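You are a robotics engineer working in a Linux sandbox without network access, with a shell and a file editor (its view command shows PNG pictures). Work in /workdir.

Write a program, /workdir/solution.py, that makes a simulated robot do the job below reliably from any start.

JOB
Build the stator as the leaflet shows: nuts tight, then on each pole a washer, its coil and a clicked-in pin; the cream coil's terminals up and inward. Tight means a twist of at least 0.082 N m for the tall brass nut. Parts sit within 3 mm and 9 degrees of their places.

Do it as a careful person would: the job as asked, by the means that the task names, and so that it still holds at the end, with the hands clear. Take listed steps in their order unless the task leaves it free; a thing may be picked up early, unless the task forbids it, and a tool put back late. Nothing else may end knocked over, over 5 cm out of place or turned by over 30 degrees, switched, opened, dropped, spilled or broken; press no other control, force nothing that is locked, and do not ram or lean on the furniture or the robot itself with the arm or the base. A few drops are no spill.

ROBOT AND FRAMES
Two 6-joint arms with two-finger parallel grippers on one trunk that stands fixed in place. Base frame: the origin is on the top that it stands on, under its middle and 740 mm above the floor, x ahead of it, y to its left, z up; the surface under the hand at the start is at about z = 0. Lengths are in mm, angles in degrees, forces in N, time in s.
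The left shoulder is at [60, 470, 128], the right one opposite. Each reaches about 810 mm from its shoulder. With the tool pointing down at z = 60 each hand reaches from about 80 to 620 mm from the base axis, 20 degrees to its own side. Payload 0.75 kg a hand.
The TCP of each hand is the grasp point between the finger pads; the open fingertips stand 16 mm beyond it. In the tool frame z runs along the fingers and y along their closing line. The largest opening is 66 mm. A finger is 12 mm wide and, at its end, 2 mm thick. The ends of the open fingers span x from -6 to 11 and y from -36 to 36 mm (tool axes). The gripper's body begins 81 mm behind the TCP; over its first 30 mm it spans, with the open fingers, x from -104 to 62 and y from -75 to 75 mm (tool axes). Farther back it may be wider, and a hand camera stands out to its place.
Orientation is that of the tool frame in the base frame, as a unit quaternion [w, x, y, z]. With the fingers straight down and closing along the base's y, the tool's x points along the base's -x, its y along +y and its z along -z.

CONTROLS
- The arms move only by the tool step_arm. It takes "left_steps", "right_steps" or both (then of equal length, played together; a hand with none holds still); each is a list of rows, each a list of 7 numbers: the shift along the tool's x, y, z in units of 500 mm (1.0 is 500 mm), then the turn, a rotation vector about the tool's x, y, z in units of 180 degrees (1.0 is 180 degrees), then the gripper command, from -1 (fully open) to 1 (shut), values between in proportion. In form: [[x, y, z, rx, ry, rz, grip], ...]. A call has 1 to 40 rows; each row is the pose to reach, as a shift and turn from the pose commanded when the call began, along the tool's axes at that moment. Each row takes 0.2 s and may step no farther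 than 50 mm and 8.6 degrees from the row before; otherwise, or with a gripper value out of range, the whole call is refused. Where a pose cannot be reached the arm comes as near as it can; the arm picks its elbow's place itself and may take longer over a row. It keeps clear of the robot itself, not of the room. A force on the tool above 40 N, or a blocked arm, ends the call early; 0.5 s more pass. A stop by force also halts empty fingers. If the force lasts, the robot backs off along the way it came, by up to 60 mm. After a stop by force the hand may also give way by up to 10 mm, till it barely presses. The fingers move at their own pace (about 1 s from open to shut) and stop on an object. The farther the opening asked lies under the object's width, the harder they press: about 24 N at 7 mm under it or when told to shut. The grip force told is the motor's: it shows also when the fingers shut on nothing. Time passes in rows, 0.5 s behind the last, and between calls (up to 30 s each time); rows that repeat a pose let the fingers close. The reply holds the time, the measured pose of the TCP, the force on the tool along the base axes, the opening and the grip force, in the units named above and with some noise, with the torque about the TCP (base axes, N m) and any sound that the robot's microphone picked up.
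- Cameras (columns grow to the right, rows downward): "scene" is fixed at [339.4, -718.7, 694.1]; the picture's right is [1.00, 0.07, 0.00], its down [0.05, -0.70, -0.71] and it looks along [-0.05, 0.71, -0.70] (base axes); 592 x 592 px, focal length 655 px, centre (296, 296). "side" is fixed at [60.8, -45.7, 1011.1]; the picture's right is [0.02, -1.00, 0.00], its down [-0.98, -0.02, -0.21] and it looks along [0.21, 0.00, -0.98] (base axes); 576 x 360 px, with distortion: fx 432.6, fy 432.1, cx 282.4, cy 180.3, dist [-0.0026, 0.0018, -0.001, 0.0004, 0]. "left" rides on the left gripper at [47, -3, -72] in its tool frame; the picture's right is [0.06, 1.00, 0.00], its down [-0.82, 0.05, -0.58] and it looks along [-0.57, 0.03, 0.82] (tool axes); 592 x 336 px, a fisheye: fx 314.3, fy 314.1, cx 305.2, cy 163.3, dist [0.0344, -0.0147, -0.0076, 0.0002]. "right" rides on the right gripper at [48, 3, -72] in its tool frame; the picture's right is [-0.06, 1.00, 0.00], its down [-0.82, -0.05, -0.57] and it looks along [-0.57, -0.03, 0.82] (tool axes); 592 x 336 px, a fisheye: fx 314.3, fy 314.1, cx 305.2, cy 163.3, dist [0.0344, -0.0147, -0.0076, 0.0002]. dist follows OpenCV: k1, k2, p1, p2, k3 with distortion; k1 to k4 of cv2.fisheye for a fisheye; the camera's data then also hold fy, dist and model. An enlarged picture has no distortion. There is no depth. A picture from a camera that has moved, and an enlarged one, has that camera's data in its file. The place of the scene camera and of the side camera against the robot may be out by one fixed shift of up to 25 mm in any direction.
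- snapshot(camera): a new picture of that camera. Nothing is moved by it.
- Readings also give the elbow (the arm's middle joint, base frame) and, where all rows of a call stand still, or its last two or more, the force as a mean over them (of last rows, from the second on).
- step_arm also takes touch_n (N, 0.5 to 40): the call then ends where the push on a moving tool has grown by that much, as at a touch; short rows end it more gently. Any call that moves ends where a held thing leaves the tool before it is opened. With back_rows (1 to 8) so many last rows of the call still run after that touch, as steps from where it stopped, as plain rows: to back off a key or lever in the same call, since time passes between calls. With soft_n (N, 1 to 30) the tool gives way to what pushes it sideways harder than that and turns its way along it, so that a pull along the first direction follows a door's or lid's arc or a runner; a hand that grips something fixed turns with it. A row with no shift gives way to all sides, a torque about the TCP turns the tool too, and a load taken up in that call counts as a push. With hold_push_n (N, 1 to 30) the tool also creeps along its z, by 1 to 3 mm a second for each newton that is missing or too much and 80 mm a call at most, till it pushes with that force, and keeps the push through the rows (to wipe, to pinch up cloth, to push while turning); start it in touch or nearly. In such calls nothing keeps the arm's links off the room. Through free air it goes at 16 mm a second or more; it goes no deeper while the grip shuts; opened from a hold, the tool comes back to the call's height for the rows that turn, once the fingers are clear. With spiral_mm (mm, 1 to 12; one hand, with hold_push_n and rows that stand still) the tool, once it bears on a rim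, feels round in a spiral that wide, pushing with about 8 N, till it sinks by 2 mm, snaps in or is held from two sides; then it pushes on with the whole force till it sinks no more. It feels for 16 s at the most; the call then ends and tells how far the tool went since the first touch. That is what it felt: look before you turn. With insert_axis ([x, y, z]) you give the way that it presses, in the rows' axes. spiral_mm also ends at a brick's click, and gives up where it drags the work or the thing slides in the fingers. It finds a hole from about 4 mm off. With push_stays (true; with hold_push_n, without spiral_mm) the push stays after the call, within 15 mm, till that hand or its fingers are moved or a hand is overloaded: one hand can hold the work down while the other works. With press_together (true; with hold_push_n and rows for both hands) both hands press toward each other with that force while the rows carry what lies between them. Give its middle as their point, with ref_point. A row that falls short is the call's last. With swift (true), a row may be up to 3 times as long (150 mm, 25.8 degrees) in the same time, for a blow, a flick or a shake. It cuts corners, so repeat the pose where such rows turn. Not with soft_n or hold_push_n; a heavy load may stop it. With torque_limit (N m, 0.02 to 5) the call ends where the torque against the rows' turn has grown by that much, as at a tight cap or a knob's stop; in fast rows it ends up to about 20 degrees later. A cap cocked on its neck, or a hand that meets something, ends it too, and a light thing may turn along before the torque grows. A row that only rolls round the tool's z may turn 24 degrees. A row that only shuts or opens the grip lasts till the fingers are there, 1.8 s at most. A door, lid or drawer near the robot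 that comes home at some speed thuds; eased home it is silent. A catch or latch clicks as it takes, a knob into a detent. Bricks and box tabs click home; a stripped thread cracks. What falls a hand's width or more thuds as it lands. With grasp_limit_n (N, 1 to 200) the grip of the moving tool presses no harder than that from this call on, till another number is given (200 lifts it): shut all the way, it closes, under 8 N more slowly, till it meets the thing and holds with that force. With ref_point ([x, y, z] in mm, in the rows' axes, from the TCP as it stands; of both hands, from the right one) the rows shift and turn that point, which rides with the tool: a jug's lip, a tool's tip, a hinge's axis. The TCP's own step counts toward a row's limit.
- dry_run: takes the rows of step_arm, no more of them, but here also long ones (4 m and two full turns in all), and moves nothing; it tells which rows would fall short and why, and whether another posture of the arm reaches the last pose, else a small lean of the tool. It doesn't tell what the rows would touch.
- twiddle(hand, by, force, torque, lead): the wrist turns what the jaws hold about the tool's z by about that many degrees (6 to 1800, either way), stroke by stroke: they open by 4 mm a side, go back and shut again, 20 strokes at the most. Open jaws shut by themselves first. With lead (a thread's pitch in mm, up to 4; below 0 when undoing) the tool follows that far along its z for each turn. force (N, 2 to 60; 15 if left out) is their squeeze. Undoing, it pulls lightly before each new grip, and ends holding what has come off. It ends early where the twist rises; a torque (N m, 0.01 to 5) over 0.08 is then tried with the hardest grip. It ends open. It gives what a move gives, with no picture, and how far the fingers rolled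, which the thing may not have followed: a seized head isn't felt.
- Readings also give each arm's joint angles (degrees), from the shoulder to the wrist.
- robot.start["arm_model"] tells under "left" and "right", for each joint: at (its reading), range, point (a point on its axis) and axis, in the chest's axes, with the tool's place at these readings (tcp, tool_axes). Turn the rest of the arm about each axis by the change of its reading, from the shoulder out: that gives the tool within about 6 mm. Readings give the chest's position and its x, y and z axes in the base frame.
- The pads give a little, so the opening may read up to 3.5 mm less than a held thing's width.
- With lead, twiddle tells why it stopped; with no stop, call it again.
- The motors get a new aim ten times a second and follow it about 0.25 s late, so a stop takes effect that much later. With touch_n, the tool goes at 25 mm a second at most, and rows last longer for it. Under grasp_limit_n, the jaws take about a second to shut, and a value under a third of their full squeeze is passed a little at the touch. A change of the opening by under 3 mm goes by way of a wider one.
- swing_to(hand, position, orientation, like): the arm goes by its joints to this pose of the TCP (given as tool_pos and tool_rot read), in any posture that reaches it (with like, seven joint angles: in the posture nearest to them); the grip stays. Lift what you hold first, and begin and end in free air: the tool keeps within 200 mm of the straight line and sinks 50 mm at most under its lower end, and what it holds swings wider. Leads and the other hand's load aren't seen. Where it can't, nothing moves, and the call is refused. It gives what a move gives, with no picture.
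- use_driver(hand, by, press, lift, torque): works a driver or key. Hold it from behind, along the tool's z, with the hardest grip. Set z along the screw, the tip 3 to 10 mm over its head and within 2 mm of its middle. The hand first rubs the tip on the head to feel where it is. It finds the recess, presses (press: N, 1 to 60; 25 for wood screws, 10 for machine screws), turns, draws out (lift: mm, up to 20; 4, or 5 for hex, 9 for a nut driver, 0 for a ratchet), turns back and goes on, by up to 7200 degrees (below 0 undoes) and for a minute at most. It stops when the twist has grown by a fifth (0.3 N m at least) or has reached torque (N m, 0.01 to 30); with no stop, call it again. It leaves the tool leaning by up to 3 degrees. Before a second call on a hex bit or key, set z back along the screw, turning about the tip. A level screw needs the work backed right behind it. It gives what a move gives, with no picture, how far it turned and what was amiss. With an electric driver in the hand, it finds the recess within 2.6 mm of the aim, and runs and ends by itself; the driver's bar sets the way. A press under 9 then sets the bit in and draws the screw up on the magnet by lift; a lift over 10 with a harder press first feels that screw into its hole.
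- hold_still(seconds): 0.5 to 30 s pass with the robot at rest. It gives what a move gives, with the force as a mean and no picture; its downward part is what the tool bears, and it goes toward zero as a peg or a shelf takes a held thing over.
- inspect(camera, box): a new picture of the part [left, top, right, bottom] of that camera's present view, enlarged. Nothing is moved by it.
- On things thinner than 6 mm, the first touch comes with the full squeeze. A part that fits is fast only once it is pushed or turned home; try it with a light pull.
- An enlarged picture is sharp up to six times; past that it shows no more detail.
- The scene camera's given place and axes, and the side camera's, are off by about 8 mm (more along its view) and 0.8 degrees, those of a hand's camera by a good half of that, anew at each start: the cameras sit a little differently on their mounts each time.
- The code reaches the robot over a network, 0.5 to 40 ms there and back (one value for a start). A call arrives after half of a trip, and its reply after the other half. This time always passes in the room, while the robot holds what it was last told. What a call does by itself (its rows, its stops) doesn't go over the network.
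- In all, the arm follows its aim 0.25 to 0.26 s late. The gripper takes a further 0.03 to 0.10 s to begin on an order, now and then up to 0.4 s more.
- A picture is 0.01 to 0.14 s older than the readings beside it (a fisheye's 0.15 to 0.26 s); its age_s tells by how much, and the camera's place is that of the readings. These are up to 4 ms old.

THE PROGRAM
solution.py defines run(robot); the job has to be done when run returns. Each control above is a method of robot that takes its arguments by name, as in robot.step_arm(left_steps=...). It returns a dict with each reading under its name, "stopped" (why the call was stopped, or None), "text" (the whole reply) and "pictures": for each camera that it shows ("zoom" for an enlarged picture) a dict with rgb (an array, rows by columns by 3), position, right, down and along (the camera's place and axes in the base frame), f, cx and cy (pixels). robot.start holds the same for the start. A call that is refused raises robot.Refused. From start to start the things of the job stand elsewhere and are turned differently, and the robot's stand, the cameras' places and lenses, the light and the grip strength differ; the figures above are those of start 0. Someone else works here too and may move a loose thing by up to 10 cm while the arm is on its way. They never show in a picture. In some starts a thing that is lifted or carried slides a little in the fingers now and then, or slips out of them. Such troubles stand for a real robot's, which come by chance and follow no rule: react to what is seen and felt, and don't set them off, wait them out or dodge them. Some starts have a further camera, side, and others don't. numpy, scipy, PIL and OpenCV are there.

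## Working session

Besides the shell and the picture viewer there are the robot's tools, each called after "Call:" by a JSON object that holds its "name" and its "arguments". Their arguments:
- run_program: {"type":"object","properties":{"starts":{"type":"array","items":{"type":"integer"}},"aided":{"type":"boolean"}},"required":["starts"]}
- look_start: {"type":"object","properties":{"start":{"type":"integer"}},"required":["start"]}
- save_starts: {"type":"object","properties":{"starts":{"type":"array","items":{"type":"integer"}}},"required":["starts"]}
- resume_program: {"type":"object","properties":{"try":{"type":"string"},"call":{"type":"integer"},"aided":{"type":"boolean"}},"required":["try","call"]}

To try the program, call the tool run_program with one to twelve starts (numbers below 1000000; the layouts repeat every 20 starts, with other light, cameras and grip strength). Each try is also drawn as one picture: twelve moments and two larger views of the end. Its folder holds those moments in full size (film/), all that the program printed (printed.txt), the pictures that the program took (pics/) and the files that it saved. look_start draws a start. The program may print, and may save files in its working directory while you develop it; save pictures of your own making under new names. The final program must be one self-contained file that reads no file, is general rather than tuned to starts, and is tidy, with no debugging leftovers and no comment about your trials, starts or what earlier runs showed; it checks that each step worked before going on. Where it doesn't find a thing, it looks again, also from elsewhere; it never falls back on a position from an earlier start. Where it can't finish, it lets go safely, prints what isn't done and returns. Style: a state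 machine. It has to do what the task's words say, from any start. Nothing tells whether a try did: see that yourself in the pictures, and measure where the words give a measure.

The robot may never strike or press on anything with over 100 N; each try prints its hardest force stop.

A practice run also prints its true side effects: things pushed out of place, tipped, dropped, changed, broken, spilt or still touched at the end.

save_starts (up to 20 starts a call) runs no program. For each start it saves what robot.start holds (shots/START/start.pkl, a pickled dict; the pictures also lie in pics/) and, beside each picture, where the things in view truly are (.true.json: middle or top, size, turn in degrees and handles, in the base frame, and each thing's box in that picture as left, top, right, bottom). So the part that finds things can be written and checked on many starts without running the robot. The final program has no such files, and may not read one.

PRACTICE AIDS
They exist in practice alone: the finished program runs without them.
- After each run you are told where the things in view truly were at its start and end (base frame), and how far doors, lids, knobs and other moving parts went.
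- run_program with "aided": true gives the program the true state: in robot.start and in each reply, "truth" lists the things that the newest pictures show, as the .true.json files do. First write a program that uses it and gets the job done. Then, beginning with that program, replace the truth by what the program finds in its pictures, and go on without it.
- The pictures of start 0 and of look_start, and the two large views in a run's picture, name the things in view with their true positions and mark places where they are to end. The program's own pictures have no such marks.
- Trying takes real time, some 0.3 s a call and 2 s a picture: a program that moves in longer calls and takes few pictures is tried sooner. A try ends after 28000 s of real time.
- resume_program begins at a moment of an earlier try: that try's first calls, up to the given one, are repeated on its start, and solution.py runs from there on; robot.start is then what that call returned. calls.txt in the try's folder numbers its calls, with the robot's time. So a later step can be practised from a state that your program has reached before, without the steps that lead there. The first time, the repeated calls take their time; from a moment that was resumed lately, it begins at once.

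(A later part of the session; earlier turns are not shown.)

Call:
{"name": "run_program", "arguments": {"starts": [0,8], "aided": true}}

```text
start 0: the program ran to its end; ended at 641 s after 370 calls; force stops 0; side effects: none; picture: runs/024_start0/film.png
truly, at the start (base frame, mm): five-pole core middle [424.0, 154.0, 6.0], turned -114.0 degrees; red pole washer middle [288.0, -194.0, 19.0], turned -86.0 degrees; cream source coil middle [180.0, -41.0, 18.0], turned -53.0 degrees; red pole washer middle [290.0, -226.0, 19.0], turned -86.0 degrees; copper lighting coil middle [218.0, 130.0, 15.0], turned 35.0 degrees; red pole washer middle [292.0, -258.0, 19.0], turned -86.0 degrees; green charging coil middle [245.0, 286.0, 15.0], turned 74.0 degrees; red pole washer middle [295.0, -290.0, 19.0], turned -86.0 degrees; green charging coil middle [463.0, 28.0, 15.0], turned 13.0 degrees; red pole washer middle [297.0, -322.0, 19.0], turned -86.0 degrees; copper lighting coil middle [211.0, 29.0, 15.0], turned -79.0 degrees; black pickup middle [78.0, -301.0, 14.0], turned 126.0 degrees; tall brass nut middle [462.0, -31.0, 6.0], turned 74.0 degrees; tall brass nut middle [395.0, -393.0, 6.0], turned 136.0 degrees; yellow locking pin middle [259.0, -71.0, 11.0], turned -61.0 degrees; yellow locking pin middle [272.0, 55.0, 11.0], turned 102.0 degrees
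truly, at the end (base frame, mm): five-pole core middle [345.0, -50.0, 48.0], turned -90.0 degrees; red pole washer middle [288.0, -194.0, 19.0], turned -86.0 degrees; cream source coil middle [180.0, -41.0, 18.0], turned -53.0 degrees; red pole washer middle [290.0, -226.0, 19.0], turned -86.0 degrees; copper lighting coil middle [218.0, 130.0, 15.0], turned 35.0 degrees; red pole washer middle [292.0, -258.0, 19.0], turned -86.0 degrees; green charging coil middle [245.0, 286.0, 15.0], turned 74.0 degrees; red pole washer middle [372.0, -68.0, 47.0], turned -36.0 degrees; green charging coil middle [463.0, 28.0, 15.0], turned 13.0 degrees; red pole washer middle [297.0, -322.0, 19.0], turned -86.0 degrees; copper lighting coil middle [211.0, 29.0, 15.0], turned -79.0 degrees; black pickup middle [78.0, -301.0, 14.0], turned 126.0 degrees; tall brass nut middle [355.0, -30.0, 60.0], turned -70.0 degrees; tall brass nut middle [355.0, -71.0, 60.0], turned 1.0 degrees; yellow locking pin middle [259.0, -71.0, 11.0], turned -61.0 degrees; yellow locking pin middle [272.0, 55.0, 11.0], turned 102.0 degrees

Not done: washer, washer, washer, washer, cream coil, copper coil, copper coil, green coil, green coil, pin, pin, pin, pin, pin, pickup ().

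start 8: the program ran to its end; ended at 602 s after 356 calls; force stops 0; side effects: none; picture: runs/024_start8/film.png
truly, at the start (base frame, mm): five-pole core middle [215.0, 137.0, 6.0], turned 62.0 degrees; red pole washer middle [277.0, -325.0, 19.0], turned -77.0 degrees; cream source coil middle [464.0, -47.0, 18.0], turned 5.0 degrees; red pole washer middle [284.0, -357.0, 19.0], turned -77.0 degrees; copper lighting coil middle [186.0, -89.0, 15.0], turned -130.0 degrees; red pole washer middle [291.0, -388.0, 19.0], turned -77.0 degrees; green charging coil middle [486.0, -105.0, 15.0], turned 18.0 degrees; red pole washer middle [299.0, -419.0, 19.0], turned -77.0 degrees; green charging coil middle [431.0, -288.0, 15.0], turned -170.0 degrees; red pole washer middle [306.0, -450.0, 19.0], turned -77.0 degrees; copper lighting coil middle [250.0, 7.0, 15.0], turned 46.0 degrees; black pickup middle [173.0, -162.0, 14.0], turned 42.0 degrees; tall brass nut middle [415.0, -382.0, 6.0], turned -158.0 degrees; tall brass nut middle [486.0, -152.0, 6.0], turned -71.0 degrees; yellow locking pin middle [490.0, -388.0, 11.0], turned 49.0 degrees; yellow locking pin middle [250.0, -249.0, 11.0], turned -7.0 degrees
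truly, at the end (base frame, mm): five-pole core middle [345.0, -150.0, 48.0], turned -91.0 degrees; red pole washer middle [277.0, -325.0, 19.0], turned -77.0 degrees; cream source coil middle [464.0, -47.0, 18.0], turned 5.0 degrees; red pole washer middle [284.0, -357.0, 19.0], turned -77.0 degrees; copper lighting coil middle [186.0, -89.0, 15.0], turned -130.0 degrees; red pole washer middle [291.0, -388.0, 19.0], turned -77.0 degrees; green charging coil middle [486.0, -105.0, 15.0], turned 18.0 degrees; red pole washer middle [339.0, -178.0, 47.0], turned -109.0 degrees; green charging coil middle [431.0, -288.0, 15.0], turned -170.0 degrees; red pole washer middle [306.0, -450.0, 19.0], turned -77.0 degrees; copper lighting coil middle [256.0, -2.0, 15.0], turned 35.0 degrees; black pickup middle [173.0, -162.0, 14.0], turned 42.0 degrees; tall brass nut middle [355.0, -170.0, 60.0], turned -100.0 degrees; tall brass nut middle [355.0, -130.0, 60.0], turned 26.0 degrees; yellow locking pin middle [490.0, -388.0, 11.0], turned 49.0 degrees; yellow locking pin middle [250.0, -249.0, 11.0], turned -7.0 degrees
#64 the right arm was stopped: stopped in row 12 (right hand): the arm was; #67 the right arm was stopped: stopped in row 8 (right hand): the arm was 
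Not done: washer, washer, washer, washer, cream coil, copper coil, copper coil, green coil, green coil, pin, pin, pin, pin, pin, pickup ().
```

```bash
cd /workdir; ls; ls src dev runs; wc -l src/*.py; cat dev/opt.py; cat dev/mk.sh
```

```text
dev
pics
runs
shots
solution.py
src
src_old
start0
dev:
an_fric.py
common.py
exp2.py
exp_base.py
exp_c.py
exp_cal.py
exp_core.py
exp_core2.py
exp_fric.py
exp_geo.py
exp_m.py
exp_nut.py
exp_nut2.py
exp_nut3.py
exp_p.py
exp_p2.py
exp_rep.py
exp_s.py
exp_settle.py
exp_w.py
harness.py
kin0.py
lib.py
lib2.py
lib3.py
mk.sh
models0.py
mont.py
opt.py
t1.py
t10.py
t11.py
t12.py
t13.py
t14.py
t15.py
t16.py
t17.py
t2.py
t3.py
t4.py
t5.py
t6.py
t7.py
t8.py
t9.py
u1.py
u2.py
u3.py
u4.py
v1.py
v2.py
w1.py
w2.py
w3.py
w4.py
w5.py

runs:
002_start0
003_start0
004_start0
005_start0
006_start0
006_start1
006_start10
006_start4
007_start0
007_start2
007_start3
007_start5
007_start6
007_start7
008_start0
008_start7
009_start0
010_start0
011_start0
012_start0
013_start0
014_start0
015_start0
016_start0
017_start0
018_start0
019_start0
020_start0
021_start0
022_start0
023_start0
023_start1
023_start2
023_start3
023_start4
023_start5
023_start6
023_start7
023_start8
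023_start9
024_start0
024_start8

src:
a_geom.py
b_shape.py
c_view.py
d_link.py
e_parts.py
f_arm.py
g_room.py
h_sight.py
i_kit.py
j_bench.py
k_plan.py
m_job.py
    80 src/a_geom.py
   127 src/b_shape.py
   220 src/c_view.py
    84 src/d_link.py
   120 src/e_parts.py
   217 src/f_arm.py
   164 src/g_room.py
    82 src/h_sight.py
   135 src/i_kit.py
   247 src/j_bench.py
   169 src/k_plan.py
   481 src/m_job.py
  2126 total
UNTIL=lambda job,state: state is State.PLAN and sum(s.done for st in job.steps for s in st)>=4
cd /workdir; cat src/[a-z]_*.py dev/harness.py "$@" > solution.py
```

```bash
cd /workdir; cat runs/024_start0/log.txt | cut -c1-220 | head -300
```

```text
#0 t0 cpu1 CALIBRATE 
   sight right True v5 q0.89 n700/1 [345.57 -33.84   3.76]
   sight right True v8 q0.77 n700/1 [342.01 -41.09   1.08]
   sight right True v10 q0.78 n700/1 [338.73 -42.41   0.93]
   sight right True v12 q0.83 n700/1 [337.26 -44.7    0.94]
   sight right True v14 q0.84 n700/1 [337.14 -44.7    0.96]
   sight left True v18 q0.91 n700/1 [344.75 -49.76  -0.07]
   sight left True v21 q0.81 n700/1 [345.9  -50.58  -0.19]
   sight left True v23 q0.82 n700/1 [346.7  -51.13  -0.3 ]
   sight left True v25 q0.83 n700/1 [346.57 -50.99  -0.33]
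   sight left True v27 q0.92 n700/1 [346.14 -50.73  -0.24]
#27 t70 cpu7 SURVEY 
   discover green coil [52] (244,285,14|1.0 q0.89) (461,26,15|1.0 q0.81) 
   discover copper coil [52] (217,129,15|1.0 q0.72) (209,28,15|1.0 q0.60) 
   discover washer [52] (288,-225,18|1.0 q0.80) (284,-196,18|1.0 q0.70) (286,-259,18|1.0 q0.68) (290,-323,18|1.0 q0.65) (287,-291,19|1.0 q0.61) 
   discover cream coil [52] (179,-43,14|1.0 q0.83) 
   discover nut [52] (460,-32,6|1.0 q0.90) (389,-394,6|1.0 q0.79) 
   discover pin [52] (175,-216,11|1.0 q0.70) (209,-94,11|1.0 q0.69) (269,54,11|1.0 q0.68) (256,-72,11|1.0 q0.63) (435,-252,11|1.0 q0.62) 
   discover core [52] (427,150,7|1.0 q0.97) 
   discover pickup [52] (72,-298,-0|1.0 q0.75) 
#52 t111 cpu53 PLAN 
#52 t111 cpu53 FETCH core left (427,150) seat0 lean1 try1 miss0
   examine v56 q0.90 n700/5 [-1.82  1.89 -0.62  1.38  0.56  0.12] z 6.3
   settle True 1 [-0.31  0.31  0.06 -0.08 -0.21 -0.29]
#62 t163 cpu54 CARRY core left (426,153) seat0 lean0 try1 miss0
   load v64 q0.88 n397/1 [ 0.63 -0.06 -0.24  0.05 -0.1   0.07] w 18.7
#64 t168 cpu54 ENTER 
   load v66 q0.88 n397/1 [ 0.01 -0.02 -0.01 -0.06 -0.01  0.  ] w 18.7
   base q0.88 n384/1 [ 0.77 -0.41 -0.78  0.24  0.16  0.09]
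   settle False 12 [ 0.23  0.02  3.85 -0.12 -0.51  0.14]
   slide_on 18.3 -> 13.4 [-0.19  0.12 13.44  0.28  0.01 -0.05] F [-2.4  3.9 -7.8]
#80 t190 cpu55 PUSH 
   slide_on 13.4 -> 1.3 [-0.15  0.14  1.31 -0.14 -0.14 -0.03] F [-4.1  8.3 -6.2]
#83 t194 cpu55 RELEASE 
#87 t200 cpu55 CHECK 
   base q0.89 n570/1 [ 0.32  0.12  0.35  0.04 -0.06  0.16]
   onseat v88 q0.84 n700/1 True [ 0.07  0.09 -0.04  0.15  0.09 -0.22] done
#88 t200 cpu56 PLAN 
#88 t200 cpu58 FETCH nut right (389,-394) seat-72 lean6 try1 miss0
   examine v92 q0.92 n290/1 [ 1.3  -0.14  1.26  0.75 -1.24  0.47] z 7.2
   settle True 3 [ 0.13 -0.58  0.79  0.06  0.22  0.17]
#100 t224 cpu59 CARRY nut right (391,-394) seat-72 lean7 try1 miss0
   load v102 q0.93 n167/1 [ 0.31  0.08 -0.01 -0.22 -0.13 -0.14] w 11.2
#102 t228 cpu59 ENTER 
   load v104 q0.89 n165/1 [ 0.04  0.   -0.03  0.01 -0.12 -0.09] w 11.2
   base q0.69 n155/1 [-0.31  0.49  0.31  0.16  0.27  0.  ]
   settle True 4 [-0.37  0.32  0.    0.23  0.29  0.54]
   slide_on 5.3 -> 5.2 [-0.4  -0.07  5.2   0.11  0.08 -0.16] F [-0.3  0.6  2.5]
#110 t240 cpu60 PUSH 
   slide_on 5.2 -> 5.3 [ 0.08 -0.58  5.3   0.08  0.05 -0.17] F [-2.3 -3.1 -1.2]
#111 t241 cpu60 RELEASE 
#115 t247 cpu60 CHECK 
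   base q0.91 n222/1 [-0.03  0.05  0.43  0.17  0.14 -0.02]
   onseat v116 q0.93 n290/1 True [-0.13 -0.43  4.88 -0.69 -0.11 -0.58] 
#116 t247 cpu61 PLAN 
#116 t247 cpu62 FETCH nut right (352,-71) seat-72 lean1 try2 miss0
   base q0.91 n350/1 [ 0.02  0.04  0.57 -0.19  0.17 -0.15]
   onseat v118 q0.91 n290/1 True [-0.14 -0.47  4.98 -0.22  0.2   0.11] 
   settle True 9 [-0.11  0.47  0.19 -0.46  0.05  0.09]
#131 t270 cpu62 SCREW 
     twist 0.020 w 11.2 J6 124.4
     twist 0.123 w 11.2 J6 127.6
     twist 0.070 w 11.2 J6 130.3
     twist 0.104 w 11.5 J6 133.3
     twist 0.113 w 11.5 J6 136.0
     twist 0.100 w 11.5 J6 138.9
     twist 0.112 w 11.5 J6 142.0
     twist 0.170 w 11.5 J6 145.1
   tighten True
#199 t371 cpu63 RELEASE 
#203 t377 cpu63 CHECK 
   base q0.91 n258/1 [-0.3   0.34  0.47  0.03  0.21 -0.21]
   onseat v204 q0.92 n291/1 True [-0.32 -0.18  0.15 -0.22  0.03 12.83] done
#204 t377 cpu64 PLAN 
#204 t377 cpu65 FETCH nut right (460,-32) seat72 lean8 try1 miss0
   examine v207 q0.92 n291/1 [ 0.3   0.5   0.85 -0.33 -0.79 -1.42] z 6.8
   settle True 4 [-0.62 -0.23 -0.13 -0.06 -0.55 -0.09]
#216 t400 cpu66 CARRY nut right (460,-33) seat72 lean7 try1 miss0
   load v218 q0.88 n173/1 [-0.09  0.24 -0.22  0.5  -0.35 -0.22] w 11.2
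#218 t405 cpu66 ENTER 
   load v220 q0.85 n172/1 [ 0.09 -0.   -0.14 -0.2  -0.22 -0.18] w 11.2
   base q0.85 n257/1 [ 0.4  -0.44  0.49  0.1  -0.08 -0.21]
   settle True 6 [-0.08 -0.33 -0.38 -0.13  0.14  0.52]
   slide_on 4.7 -> 4.8 [ 0.09  0.51  4.78  0.02 -0.31 -0.2 ] F [2.7 4.9 2.2]
#228 t419 cpu67 PUSH 
   slide_on 4.8 -> 4.7 [ 0.18  0.46  4.72  0.05 -0.2  -0.12] F [-0.6 -0.1  3.9]
#229 t421 cpu67 RELEASE 
#233 t426 cpu67 CHECK 
   base q0.87 n471/1 [ 0.8  -0.22  0.66  0.05 -0.12 -0.17]
   onseat v234 q0.91 n291/1 True [ 0.07  0.4   4.84  0.19 -0.28 -0.12] 
#234 t426 cpu68 PLAN 
#234 t426 cpu69 FETCH nut right (353,-29) seat72 lean0 try2 miss0
   base q0.78 n339/1 [ 0.49 -0.94  0.44 -0.1   0.36 -0.08]
   onseat v237 q0.91 n290/1 True [-0.    0.44  4.65 -0.34 -0.01 -0.11] 
   settle True 4 [ 0.17  0.19 -0.18 -0.18 -0.41 -0.14]
#245 t449 cpu70 SCREW 
     twist 0.034 w 11.2 J6 -35.5
     twist 0.088 w 11.2 J6 -32.7
     twist 0.126 w 11.2 J6 -29.6
     twist 0.082 w 11.2 J6 -26.7
     twist 0.160 w 11.2 J6 -23.7
   tighten True
#307 t548 cpu70 RELEASE 
#311 t553 cpu71 CHECK 
   base q0.96 n337/1 [ 0.41 -0.26  0.41  0.17  0.29 -0.15]
   onseat v312 q0.92 n291/1 True [ -0.07   0.33   0.1    0.21   0.07 -21.66] done
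#312 t553 cpu71 PLAN 
#312 t553 cpu76 FETCH washer right (287,-291) seat-36 lean7 try1 miss0
   examine v315 q0.91 n139/1 [-1.05  4.14  0.26  0.39  0.63 -1.63] z 18.8
   settle True 3 [-0.4   0.14  0.09  0.2   0.02 -0.09]
#323 t575 cpu76 CARRY washer right (291,-290) seat-36 lean8 try1 miss0
   load v325 q0.93 n171/1 [ 0.86  0.17  0.19 -0.45 -1.43  0.34] w 33.8
#325 t579 cpu77 ENTER 
   load v327 q0.98 n168/1 [-0.53 -0.08  0.89  0.11  0.44  0.09] w 33.8
   base q0.90 n491/1 [ 0.61  0.17  0.66 -0.37 -0.13 -0.13]
   settle True 1 [ 0.37  0.52  0.13 -0.09 -0.97  0.12]
   slide_on 29.2 -> 23.4 [23.39  0.09 -1.2  -0.02 -0.09  0.04] F [1.8 2.1 0.6]
#330 t587 cpu77 PUSH 
   slide_on 23.4 -> 4.7 [ 4.65  0.42 -1.03  0.08 -0.03 -0.41] F [4.1 5.5 3.4]
#332 t590 cpu77 RELEASE 
#336 t595 cpu77 CHECK 
   base q0.84 n700/1 [ 0.38  0.37  0.59 -0.28 -0.1  -0.15]
   onseat v337 q0.82 n170/1 True [ 5.42  0.45 -0.4  -0.07 -0.04 -0.46] 
#337 t595 cpu78 PLAN 
#337 t595 cpu79 FETCH washer right (375,-71) seat-36 lean15 try2 miss0
   base q0.88 n700/1 [ 0.77  0.29  0.69 -0.26 -0.1  -0.1 ]
   onseat v339 q0.85 n174/1 True [ 5.47  0.48 -0.46 -0.23 -0.22 -0.22] 
   settle True 0 [-0.39  0.45  0.16 -0.12  0.03 -0.05]
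#345 t608 cpu79 PLAN 
#345 t608 cpu80 FETCH washer right (375,-71) seat-36 lean15 try3 miss0
   base q0.86 n700/1 [ 0.78  0.64  0.68 -0.23 -0.15 -0.12]
   onseat v347 q0.87 n162/1 True [ 3.02  0.65 -0.85 -0.01 -0.51  3.28] 
   settle True 3 [-0.59  0.56  0.12 -0.25 -0.28 -0.12]
#356 t624 cpu81 PLAN 
#356 t624 cpu81 FETCH washer right (373,-69) seat-36 lean14 try4 miss0
   base q0.88 n700/1 [ 0.16  0.52  0.74 -0.26 -0.16 -0.1 ]
   onseat v358 q0.82 n174/1 True [ 0.57  0.07 -1.02 -0.11 -0.66 -0.58] done
   settle True 1 [ 0.7   0.31 -0.56 -0.43  0.05 -0.08]
#363 t633 cpu82 PUSH 
   slide_on 1.3 -> 1.1 [ 1.06 -0.87 -0.31  0.05 -0.36 -0.08] F [-2.2 -4.1 -0.5]
#365 t635 cpu82 RELEASE 
#369 t641 cpu82 CHECK 
   base q0.87 n685/1 [ 0.72  0.44  0.59 -0.27 -0.18 -0.05]
   onseat v370 q0.92 n169/1 True [ 0.14 -0.23 -1.13 -0.24 -0.69  0.07] done
END #370 t641 
```

```bash
cd /workdir; cat src/a_geom.py src/d_link.py src/e_parts.py src/f_arm.py
```

```text
import copy
import enum
import itertools

import cv2
import numpy as np
from scipy.optimize import linear_sum_assignment
from scipy.spatial.transform import Rotation

cv2.setNumThreads(1)

# ---------------------------------------------------------------------------------------------
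# Frames: 4 x 4 matrices in mm. Small moves are 6-vectors: shift in mm, then turn in degrees.
# ---------------------------------------------------------------------------------------------

RAD = np.pi / 180
EYE = np.eye(4)
UP = np.array([0.0, 0.0, 1.0])


def frame(rot=None, pos=(0, 0, 0)):
    out = np.eye(4)
    if rot is not None:
        out[:3, :3] = rot
    out[:3, 3] = pos
    return out


def shift(x=0.0, y=0.0, z=0.0):
    return frame(None, (x, y, z))


def turn(x=0.0, y=0.0, z=0.0):
    return frame(cv2.Rodrigues(np.array([x, y, z], float) * RAD)[0])


def nudge(d):
    return shift(*d[:3]) @ turn(*d[3:])


def inv(pose):
    return frame(pose[:3, :3].T, -pose[:3, :3].T @ pose[:3, 3])


def gap(a, b):
    """The small move d, in a's axes, with a @ nudge(d) == b."""
    d = inv(a) @ b
    return np.r_[d[:3, 3], Rotation.from_matrix(d[:3, :3]).as_rotvec() / RAD]


def carry(pose, points):
    return np.asarray(points, float) @ pose[:3, :3].T + pose[:3, 3]


def norm(v):
    return np.linalg.norm(v, axis=-1)


def unit(v):
    return v / np.maximum(norm(v), 1e-9)[..., None]


def heading(v):
    return np.arctan2(v[1], v[0]) / RAD


def wrap(angle, period=360.0):
    return (angle + period / 2) % period - period / 2


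def spread(shifts, turns, about=EYE):
    """Covariance of a small move whose independent parts are given in the frame `about`."""
    rot, pos = about[:3, :3], about[:3, 3]
    m = np.zeros((6, 6))
    m[:3, :3] = m[3:, 3:] = rot
    m[:3, 3:] = np.cross(pos, rot.T).T * RAD
    m = m * np.r_[np.broadcast_to(shifts, 3), np.broadcast_to(turns, 3)]
    return m @ m.T


# ---------------------------------------------------------------------------------------------
# An arm's links. Joint values are 6-vectors in degrees; all functions also take stacks of them.
# ---------------------------------------------------------------------------------------------

JOINTS = [0, 1, 3, 4, 5, 6]


def hinge(axis, angles):
    c, s = np.cos(angles * RAD), np.sin(angles * RAD)
    i, j = (axis + 1) % 3, (axis + 2) % 3
    out = np.zeros(np.shape(angles) + (3, 3))
    out[..., axis, axis] = 1
    out[..., i, i], out[..., i, j], out[..., j, i], out[..., j, j] = c, -s, s, c
    return out


class Links:
    """Waist, shoulder, elbow and a wrist whose three axes meet; the left arm mirrors the right."""

    def __init__(self, start, side):
        model = start["arm_model"][side]
        points = np.array(model["point"])[JOINTS]
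        upper = points[2] - points[1]
        self.sign = np.sign(model["axis"][0][2])
        self.limits = np.array(model["range"])[JOINTS]
        self.shoulder = points[1] + start["chest position"]
        self.upper, self.fore, self.hand = norm(upper), norm(points[4] - points[2]), norm(model["tcp"] - points[4])
        self.crook = wrap(np.arctan2(upper @ np.cross(model["axis"][1], UP), upper[2]) / RAD - model["at"][1])

    def chain(self, q):
        """The joints' axes and places, and the tool's pose."""
        q = np.moveaxis(np.asarray(q, float), -1, 0)
        waist = hinge(2, self.sign * q[0])
        fore = waist @ hinge(1, q[1] + q[2])
        bent = fore @ hinge(2, self.sign * q[3]) @ hinge(1, q[4])
        elbow = self.shoulder + self.upper * (waist @ hinge(1, q[1] + self.crook))[..., 2]
        wrist = elbow + self.fore * fore[..., 2]
        pose = np.zeros(q.shape[1:] + (4, 4))
        pose[..., :3, :3] = bent @ hinge(2, self.sign * q[5])
        pose[..., :3, 3] = wrist + self.hand * bent[..., 2]
        pose[..., 3, 3] = 1
        axes = [self.sign * waist[..., 2], waist[..., 1], waist[..., 1],
                self.sign * fore[..., 2], bent[..., 1], self.sign * bent[..., 2]]
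        places = [self.shoulder + 0 * elbow] * 2 + [elbow] + [wrist] * 3
        return np.stack(axes, -2), np.stack(places, -2), pose

    def tool(self, q):
        return self.chain(q)[2]

    def jacobian(self, q):
        """The tool's shift and turn, along the base's axes, for a degree of each joint."""
        axes, places, pose = self.chain(q)
        return np.vstack([np.cross(axes, pose[:3, 3] - places).T * RAD, axes.T])

    def solve(self, pose):
        """Joint values for a pose, elbow up, and by how many mm it lies within the arm's stretch."""
        reach = pose[..., :3, 3] - self.hand * pose[..., :3, 2] - self.shoulder
        waist, span = np.arctan2(reach[..., 1], reach[..., 0]) / RAD, norm(reach)
        bend = np.arccos(np.clip((span ** 2 - self.upper ** 2 - self.fore ** 2) / (2 * self.upper * self.fore), -1, 1))
        lift = np.arctan2(norm(reach[..., :2]), reach[..., 2])
        lift = (lift - np.arctan2(self.fore * np.sin(bend), self.upper + self.fore * np.cos(bend))) / RAD
        rest = hinge(1, -lift - bend / RAD) @ hinge(2, -waist) @ pose[..., :3, :3]
        q = [self.sign * waist, lift - self.crook, bend / RAD + self.crook,
             self.sign * np.arctan2(rest[..., 1, 2], rest[..., 0, 2]) / RAD,
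             np.arccos(np.clip(rest[..., 2, 2], -1, 1)) / RAD,
             self.sign * np.arctan2(rest[..., 2, 1], -rest[..., 2, 0]) / RAD]
        return np.stack(q, -1), self.upper + self.fore - span

    def slack(self, q):
        """Degrees from the nearest joint limit."""
        return np.minimum(q - self.limits[:, 0], self.limits[:, 1] - q).min(-1)

    def read(self, reply, side):
        """The joint readings, sharpened by the tool's pose, which is told more finely."""
        q = np.array(reply[side + "_joint angles"])[JOINTS]
        rot = Rotation.from_quat(np.roll(reply[side + "_tool_rot"], -1))
        pose = self.tool(q)
        miss = np.r_[reply[side + "_tool_pos"] - pose[:3, 3],
                     (rot * Rotation.from_matrix(pose[:3, :3].T)).as_rotvec() / RAD]
        weight = np.repeat([10.0, 20.0], 3)
        slope = self.jacobian(q) * weight[:, None]
        return q + np.linalg.solve(slope.T @ slope + np.eye(6) / 0.03 ** 2, slope.T @ (miss * weight))


# ---------------------------------------------------------------------------------------------
# The kit. The fixture's frame lies on the table under the hub, with the SOURCE mark towards -x.
# ---------------------------------------------------------------------------------------------

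BASE_Z, PLATE_Z, BOSS_Z, CORE_Z, HUB_Z, STUD_Z, DOWEL_Z = 5.8, 25.2, 41.2, 54.0, 54.6, 62.7, 33.2
POLE_Z = CORE_Z - 6
POLE_ROOT, POLE_TIP, PIN_RADIUS, STUD_RADIUS, DOWEL_RADIUS = 28.0, 62.0, 55.44, 21.5, 62.2
POLES, STUDS = (180, 108, -108, 36, -36), (72, -72)
WASHER_T, COIL_T, PIN_HEAD, PIN_SHANK = 1.6, 19.0, 10.65, 11.35
SIDEWAYS = turn(x=90) @ turn(y=90)


def fixture_shape():
    shape = Shape(1.5)
    shape.loft(circle(72.3, n=120), [(PLATE_Z - 3.45, 0), (PLATE_Z, 0)], creases=[0, 1])
    for angle in (72, 144, -72, -144):
        shape.mark(spun(oblong(2.84, 8.28, 2.83, 6) + [63.13, 0], angle), PLATE_Z, 1)
    shape.loft(circle(25.93, n=64), [(PLATE_Z, 0), (BOSS_Z, 0)], creases=[None, 1])
    shape.loft(circle(12.63, n=48), [(BOSS_Z, 0), (HUB_Z - 1.9, 0), (HUB_Z, 1.58)], creases=[None, 0, 1])
    shape.mark(circle(8.93, n=48), HUB_Z, 0)
    for sign in (1, -1):
        stud, dowel = turn(z=sign * STUDS[0]) @ shift(STUD_RADIUS), shift(DOWEL_RADIUS, 14 * sign)
        shape.loft(circle(2.5, n=24), [(BOSS_Z, 0), (STUD_Z - 1, 0), (STUD_Z, 1)], stud, creases=[None, 0, 1])
        shape.loft(circle(2, n=24), [(PLATE_Z, 0), (DOWEL_Z - 1, 0), (DOWEL_Z, 1)], dowel, creases=[1, 0, 1])
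        shape.solid(circle(2.5), BOSS_Z, STUD_Z, stud)
        shape.solid(circle(2), PLATE_Z, DOWEL_Z, dowel)
    shape.loft(oblong(60.1, 82), [(0, 0), (BASE_Z - 1, 0), (BASE_Z, 1)], creases=[0, 0, 0], sides=False)
    shape.solid(circle(72.3, n=120), PLATE_Z - 3.45, PLATE_Z)
    shape.solid(circle(25.9), PLATE_Z, BOSS_Z)
    shape.solid(circle(12.6), BOSS_Z, HUB_Z - 1)
    shape.solid(oblong(60.1, 82), 0, BASE_Z)
    return shape


def core_shape():
    """The white dot lies towards -x."""
    shape = Shape(1.2)
    pole = np.array([[POLE_ROOT, -9.55], [POLE_TIP - 1.6, -9.55], [POLE_TIP, -7.95], [POLE_TIP, 7.95],
                     [POLE_TIP - 1.6, 9.55], [POLE_ROOT, 9.55], [POLE_ROOT, POLE_ROOT * np.tan(36 * RAD)]])
    outline = np.vstack([spun(pole, 180 + 72 * k) for k in range(5)])
    shape.loft(outline, [(-6, 0), (6, 0)])
    shape.loft(circle(12.86, n=48), [(-6, 0), (6, 0)], hole=True)
    shape.spacing = 0.5
    for angle in POLES:
        shape.mark(spun(circle(2.1, PIN_RADIUS, n=24), angle), 6, 1)
    for angle in STUDS:
        shape.mark(spun(circle(2.77, STUD_RADIUS, n=24), angle), 6, 1)
    shape.mark(circle(3.45, -STUD_RADIUS, n=24), 6, -1)
    shape.solid(outline, -6, 6, holes=[circle(12.86)])
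    return shape


def nut_shape():
    """Two of its flats look along x."""
    shape = Shape(0.5)
    outline = spun(circle(6 / np.cos(30 * RAD), n=6), 30)
    shape.loft(outline, [(-6, 0), (6, 0)])
    shape.spacing = 0.25
    for face in (EYE, turn(x=180)):
        shape.mark(circle(2.8), 6, 1, face)
    shape.solid(outline, -6, 6)
    return shape


def washer_shape():
    """Its opening looks along x, as a coil's does."""
    shape = Shape(0.8)
    outline, bore, half = oblong(17.55, 13.45, 4.24, 6), oblong(10.54, 6.9), WASHER_T / 2
    shape.loft(outline, [(-half, 0.5), (-0.3, 0), (0.3, 0), (half, 0.5)], SIDEWAYS, creases=[0] * 4, sides=False)
    shape.loft(bore, [(-half, 0), (half, 0)], SIDEWAYS, creases=[0, 0], hole=True, sides=False)
    shape.solid(outline, -half, half, SIDEWAYS, [bore])
    return shape


def coil_shape(flange, winding, bulge, terminals):
    """Terminals sit on a tab that stands up from the flange at -x."""
    shape = Shape(0.8)
    half, inner, bore = COIL_T / 2, COIL_T / 2 - 1.35, oblong(10.45, 6.92)
    for tab, side in ((False, SIDEWAYS), (terminals, turn(z=180) @ SIDEWAYS)):
        outline = oblong(*flange, 5.75, 6)
        if tab:
            outline = np.insert(outline, 7, [[11.6, 14.45], [8, 21.55], [-8, 21.55], [-11.6, 14.45]], axis=0)
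        shape.loft(outline, [(inner, 0.4), (inner + 0.4, 0), (half - 0.4, 0), (half, 0.4)], side,
                   creases=[0] * 4, sides=False)
        shape.mark(bore, half, 0, side)
        shape.solid(outline, inner, half, side, [bore])
    levels = [(inner * x, bulge * abs(x) ** 2.5) for x in (-1, -0.8, -0.45, 0, 0.45, 0.8, 1)]
    shape.loft(oblong(*winding, 7.5, 6), levels, SIDEWAYS, creases=[1, 0, 0, 0, 0, 0, 1])
    shape.solid(oblong(*np.subtract(winding, 0.3 * bulge), 7.5, 6), -inner, inner, SIDEWAYS, [bore])
    return shape


def pin_shape():
    """Its origin is where head and shank meet."""
    shape = Shape(0.4)
    shape.loft(circle(6, n=48), [(0, 0), (PIN_HEAD - 1, 0), (PIN_HEAD, 1)])
    shape.loft(circle(2.1), [(-PIN_SHANK, 0.87), (1.35 - PIN_SHANK, 0), (0, 0)], creases=[0, 0, None])
    shape.solid(circle(6), 0, PIN_HEAD - 0.7)
    shape.solid(circle(2.1), 1 - PIN_SHANK, 0)
    return shape


def pickup_shape():
    """Its origin is under its foot, which is long in y."""
    shape = Shape(0.7)
    foot, body = oblong(6.55, 19, 4.1, 2), oblong(6.45, 8.95, 1.5, 3)
    shape.loft(foot, [(0, 0), (3, 0)], sides=False)
    for sign in (1, -1):
        shape.mark(circle(2.3, 0, 14 * sign), 3, 1)
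    shape.loft(body, [(3, 0), (25.7, 0), (26.6, 0.38), (27, 1.27)], creases=[1, 0, 0, 0])
    for side in (EYE, turn(z=180)):
        shape.mark(circle(2.86, 0, 19.7), 6.65, -1, side @ SIDEWAYS)
    shape.solid(foot, 0, 3)
    shape.solid(body, 3, 26.6)
    return shape


FIXTURE = fixture_shape()


# ---------------------------------------------------------------------------------------------
# One arm: moves that allow for its soft, sticky joints, and pictures from its hand.
# ---------------------------------------------------------------------------------------------

STIFFNESS = np.array([2.6, 4.6, 4.2, 1.55, 2.2, 0.15])  # N m for a degree
DROOP = np.array([0, 0.18, 0.09, 0.5, 0.55, 0])  # degrees for a N m of the arm's own weight
FRICTION = np.array([0.15, 1.1, 0.45, 0.2, 0.22, 0.22])  # degrees that an order leads a moving joint
RIPPLE = np.array([0.09, 0.15, 0.25, 0.17, 0.2, 0.17])  # degrees by which that lead varies
HEAVY = np.array([0, 1, 1, 0, 0, 0])  # joints that creep on under a lead
JOINT_SETS = np.array(list(itertools.product((0, 1), repeat=6)), float)
ROW_UNITS = np.repeat([500.0, 180.0], 3)
FINGER_X, FINGER_Z, OPEN = 3.0, 15.0, 66.0
PAD = np.array([2.5, 0.0, 10.0])


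class Stuck(Exception):
    """A step cannot go on as planned."""


def finger_corners(width, back=-60.0):
    """Corners of both fingers in the tool's frame, from their tips back to z = back."""
    tip = np.array([[-2, 0, FINGER_Z], [8, 0, FINGER_Z], [8, 1.6, FINGER_Z], [-2, 1.6, FINGER_Z]])
    slope = np.array([[-0.37, 0.1, -1], [0.2, 0.1, -1], [0.2, 0.44, -1], [-0.37, 0.44, -1]])
    corners = np.vstack([tip, tip + slope * (FINGER_Z - back)]) + [0, width / 2, 0]
    return corners, corners * [1, -1, 1]


class Arm:
    def __init__(self, robot, side):
        self.robot, self.side, self.links = robot, side, Links(robot.start, side)
        self.clicks = 0
        self.note(robot.start)
        self.lens = View(robot.start["pictures"][side])
        self.told_mount = inv(self.links.tool(self.q)) @ self.lens.pose
        self.offset, self.mount = np.zeros(6), self.told_mount
        self.order, self.in_step, self.opening = self.q.copy(), False, OPEN
        self.weight, self.balance, self.leads = 0.0, PAD, np.array([-FRICTION, FRICTION])

    def note(self, reply):
        self.q = self.links.read(reply, self.side)
        self.width = reply[self.side + "_grip_width"]
        self.force, self.moment = np.array(reply[self.side + "_force"]), np.array(reply[self.side + "_moment"])
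        self.stopped = reply["stopped"]
        self.clicks += any(sound in reply["text"].partition("heard:")[2][:60] for sound in ("snap", "click"))

    def confirm(self):
        if self.stopped:
            raise Stuck(f"the {self.side} arm was stopped: {self.stopped}")

    def twist(self):
        """The torque against a turn about the tool's z."""
        return -self.moment @ self.links.tool(self.q)[:3, 2]

    def pose(self, q=None):
        return self.links.tool((self.q if q is None else q) + self.offset)

    def solve(self, pose):
        q, spare = self.links.solve(pose)
        return q - self.offset, spare

    def rest_order(self, q, force=(0, 0, 0)):
        """The order that holds the joints at q in the middle of their friction, pushing with a force."""
        axes, places, pose = self.links.chain(q)
        masses = [((places[1] + places[2]) / 2, 0.8, 2), ((places[2] + places[3]) / 2, 0.75, 3),
                  (carry(pose, (-12, 0, -125)), 0.95, 6)]
        own = sum((axes * np.cross(at - places, UP)).sum(1) * (np.arange(6) < n) * kg for at, kg, n in masses)
        load = np.cross(carry(pose, PAD) - places, force) + np.cross(carry(pose, self.balance) - places, UP * self.weight)
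        load = (axes * load).sum(1)
        return q + own * 9.81e-3 * DROOP + load * 1e-3 / STIFFNESS

    def lead(self, way):
        """By how much the orders must lead joints that move this way (-1 to 1; 0 stays)."""
        return self.leads.mean(0) + way * np.diff(self.leads, axis=0)[0] / 2

    def learn_leads(self, way, took):
        for row, sign in zip(self.leads, (-1, 1)):
            row += 0.35 * (took - row) * (way == sign)
            row[:] = np.clip(row, sign * FRICTION - 2.5 * RIPPLE, sign * FRICTION + 2.5 * RIPPLE)

    def play(self, orders, **options):
        """Sends joint orders, one a row, with more rows put in where a step would be too long."""
        fine = [self.order]
        for order in orders:
            step = gap(self.links.tool(fine[-1]), self.links.tool(order))
            count = int(max(norm(step[:3]) / 46, norm(step[3:]) / 8)) + 1
            if np.array_equal(order[:5], fine[-1][:5]):
                count = int(abs(order[5] - fine[-1][5]) / 23.5) + 1
            fine += list(np.linspace(fine[-1], order, count + 1)[1:])
        poses = self.links.tool(np.array(fine))
        first = 0
        while first < len(fine) - 1:
            rows = []
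            for pose in poses[first + 1:first + 41]:
                rows.append(np.r_[gap(poses[first], pose) / ROW_UNITS, 1 - self.opening / (OPEN / 2)].tolist())
                if np.abs(rows[-1][:6]).max() > 0.9 or norm(rows[-1][3:6]) > 0.9:
                    break
            first += len(rows)
            self.note(self.robot.step_arm(**{self.side + "_steps": rows}, **options))
            self.order = fine[first]
            if self.stopped:
                self.lose_step()
                return False
        return True

    def lose_step(self):
        """After a move that the robot ended or made by itself, its standing order is only a guess."""
        self.order, self.in_step = self.rest_order(self.q), False

    def regain_step(self):
        """In free air: gives the robot an absolute order, on which later rows can build."""
        order = self.rest_order(self.q)
        pose = self.links.tool(order)
        self.note(self.robot.swing_to(
            hand=self.side, position=pose[:3, 3].tolist(), like=np.insert(order, 2, 0).tolist(),
            orientation=np.roll(Rotation.from_matrix(pose[:3, :3]).as_quat(), 1).tolist()))
        self.order, self.in_step = order, True

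    def follow(self, path, rest=True, force=(0, 0, 0), **options):
        """Leads the joints along a path of readings, a row for each, and lets them come to rest."""
        path = np.array(path)
        ways = np.tanh(np.diff(path, axis=0, prepend=[self.q]) / 0.03)
        orders = [self.rest_order(q, force) + self.lead(way) for q, way in zip(path, ways)]
        orders += [orders[-1]] * 2
        if rest:
            orders.append(self.rest_order(path[-1]) + self.lead(0.3 * ways[-1]))
        return self.play(orders, **options)

    def line(self, goal, pace=20.0, **options):
        """A straight move of the tool, by `pace` mm a row."""
        start = self.pose()
        step = gap(start, goal)
        count = int(max(norm(step[:3]) / pace, norm(step[3:]) / min(6, pace / 2))) + 1
        poses = np.array([start @ nudge(step * k / count) for k in range(1, count + 1)])
        return self.follow(self.solve(poses)[0], **options)

    def miss(self, goal, point, slack, axes):
        """How far a point of the tool is off its goal, in units of slack, and its slope by the joints."""
        pose = self.pose()
        slope = self.links.jacobian(self.q + self.offset)
        slope[:3] += np.cross(slope[3:].T, pose[:3, :3] @ point).T * RAD
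        miss = np.r_[carry(goal, point) - carry(pose, point), pose[:3, :3] @ gap(pose, goal)[3:]]
        weigh = np.kron(np.eye(2), axes.T) / np.array(slack)[:, None]
        return weigh @ miss, weigh @ slope

    def surest_step(self, miss, slope, caution=1.0):
        """The joint step that closes a miss with as little as may be of the joints' stick and slip."""
        slopes = slope * JOINT_SETS[1:, None]
        normal = slopes.transpose(0, 2, 1) @ slopes + 0.02 * np.eye(6)
        steps = np.linalg.solve(normal, (miss @ slopes)[..., None])[..., 0]
        cost = norm(steps @ slope.T - miss) ** 2 + caution * JOINT_SETS[1:] @ (RIPPLE ** 2 * (slope ** 2).sum(0) + 0.05)
        return steps[cost.argmin()]

    def inch(self, goal, point, slack, axes=np.eye(3), force=None, caution=1.0, rows=1):
        """A short move towards a goal by few joints: in free air, or pushing on with a force."""
        step = self.surest_step(*self.miss(goal, point, slack, axes), caution)
        way, push = np.sign(step), np.zeros(3) if force is None else force
        orders = [self.rest_order(self.q + step * k / rows, push) + self.lead(way) for k in range(1, rows + 1)]
        orders += orders[-1:]
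        if force is not None:
            return self.play(orders)
        if self.play(orders + [orders[-1], orders[-1] - 0.7 * way * FRICTION * HEAVY]):
            self.learn_leads(way, orders[-1] - self.rest_order(self.q))
        return not self.stopped

    def relax(self):
        """Takes the strain off the joints, so that they stay where they are."""
        self.play([self.rest_order(self.q) + self.lead(0)])

    def settle(self, goal, point=PAD, slack=(0.6, 0.6, 0.6, 1, 1, 1), axes=np.eye(3), rounds=12):
        """Inches on until the point lies within slack of its goal; the slack grows a little with each try."""
        for k in range(rounds):
            if np.abs(self.miss(goal, point, slack, axes)[0]).max() < 1 + 0.05 * k:
                return True
            if not self.inch(goal, point, slack, axes, caution=0.15):
                break
        return False

    def roll(self, angle, pace=23.0, **options):
        """Turns the tool about its own z by the last joint alone."""
        rolls = np.linspace(0, angle, int(abs(angle) / pace) + 2)[1:] * self.links.sign
        return self.play(self.order + rolls[:, None] * np.eye(6)[5], **options)

    def feel(self, way):
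        """Lets a held part that bears on a rim feel for its hole, pressing along a direction of the room."""
        axis = self.links.tool(self.order)[:3, :3].T @ way
        self.play([self.order] * 3, hold_push_n=5, spiral_mm=3, insert_axis=axis.tolist())
        self.lose_step()

    def wait(self, seconds):
        self.note(self.robot.hold_still(seconds=seconds))

    def fingers(self, opening, **options):
        self.opening = float(np.clip(opening, 0, OPEN))
        self.play([self.order] * 2, **options)

    def look(self, points, margin=0.0):
        """A picture from the hand, enlarged on these points of the room and so many mm round them."""
        pose = self.pose() @ self.mount
        points = carry(inv(pose), points)
        pixels = self.lens.project(np.vstack([points + [x, y, 0] for x, y in lattice(*[(-margin, margin)] * 2)]))
        side = int(np.clip(np.ptp(pixels, axis=0).max(), 56, self.lens.size.min()))
        corner = np.clip((pixels.min(0) + pixels.max(0) - side) / 2, 0, self.lens.size - side).astype(int)
        view = View(self.robot.inspect(camera=self.side, box=np.r_[corner, corner + side].tolist())["pictures"]["zoom"])
        view.pose, view.q = pose, self.q
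        self.mask_fingers(view)
        return view

    def mask_fingers(self, view, margin=0.6):
        mask = np.zeros(view.rgb.shape[:2], np.uint8)
        for corners in finger_corners(self.width):
            rim = np.linspace(corners[:4], corners[4:], 25)
            rim = carry(inv(self.mount), np.linspace(rim, np.roll(rim, 1, 1), 4).reshape(-1, 3))
            pixels = np.clip(view.project(rim[rim[:, 2] > 8]), -20000, 20000)
            cv2.fillConvexPoly(mask, cv2.convexHull(np.round(pixels).astype(np.int32)), 1)
        view.free = cv2.distanceTransform(1 - mask, cv2.DIST_L2, 3) > 1.5 + margin * view.f[0] / 90
```

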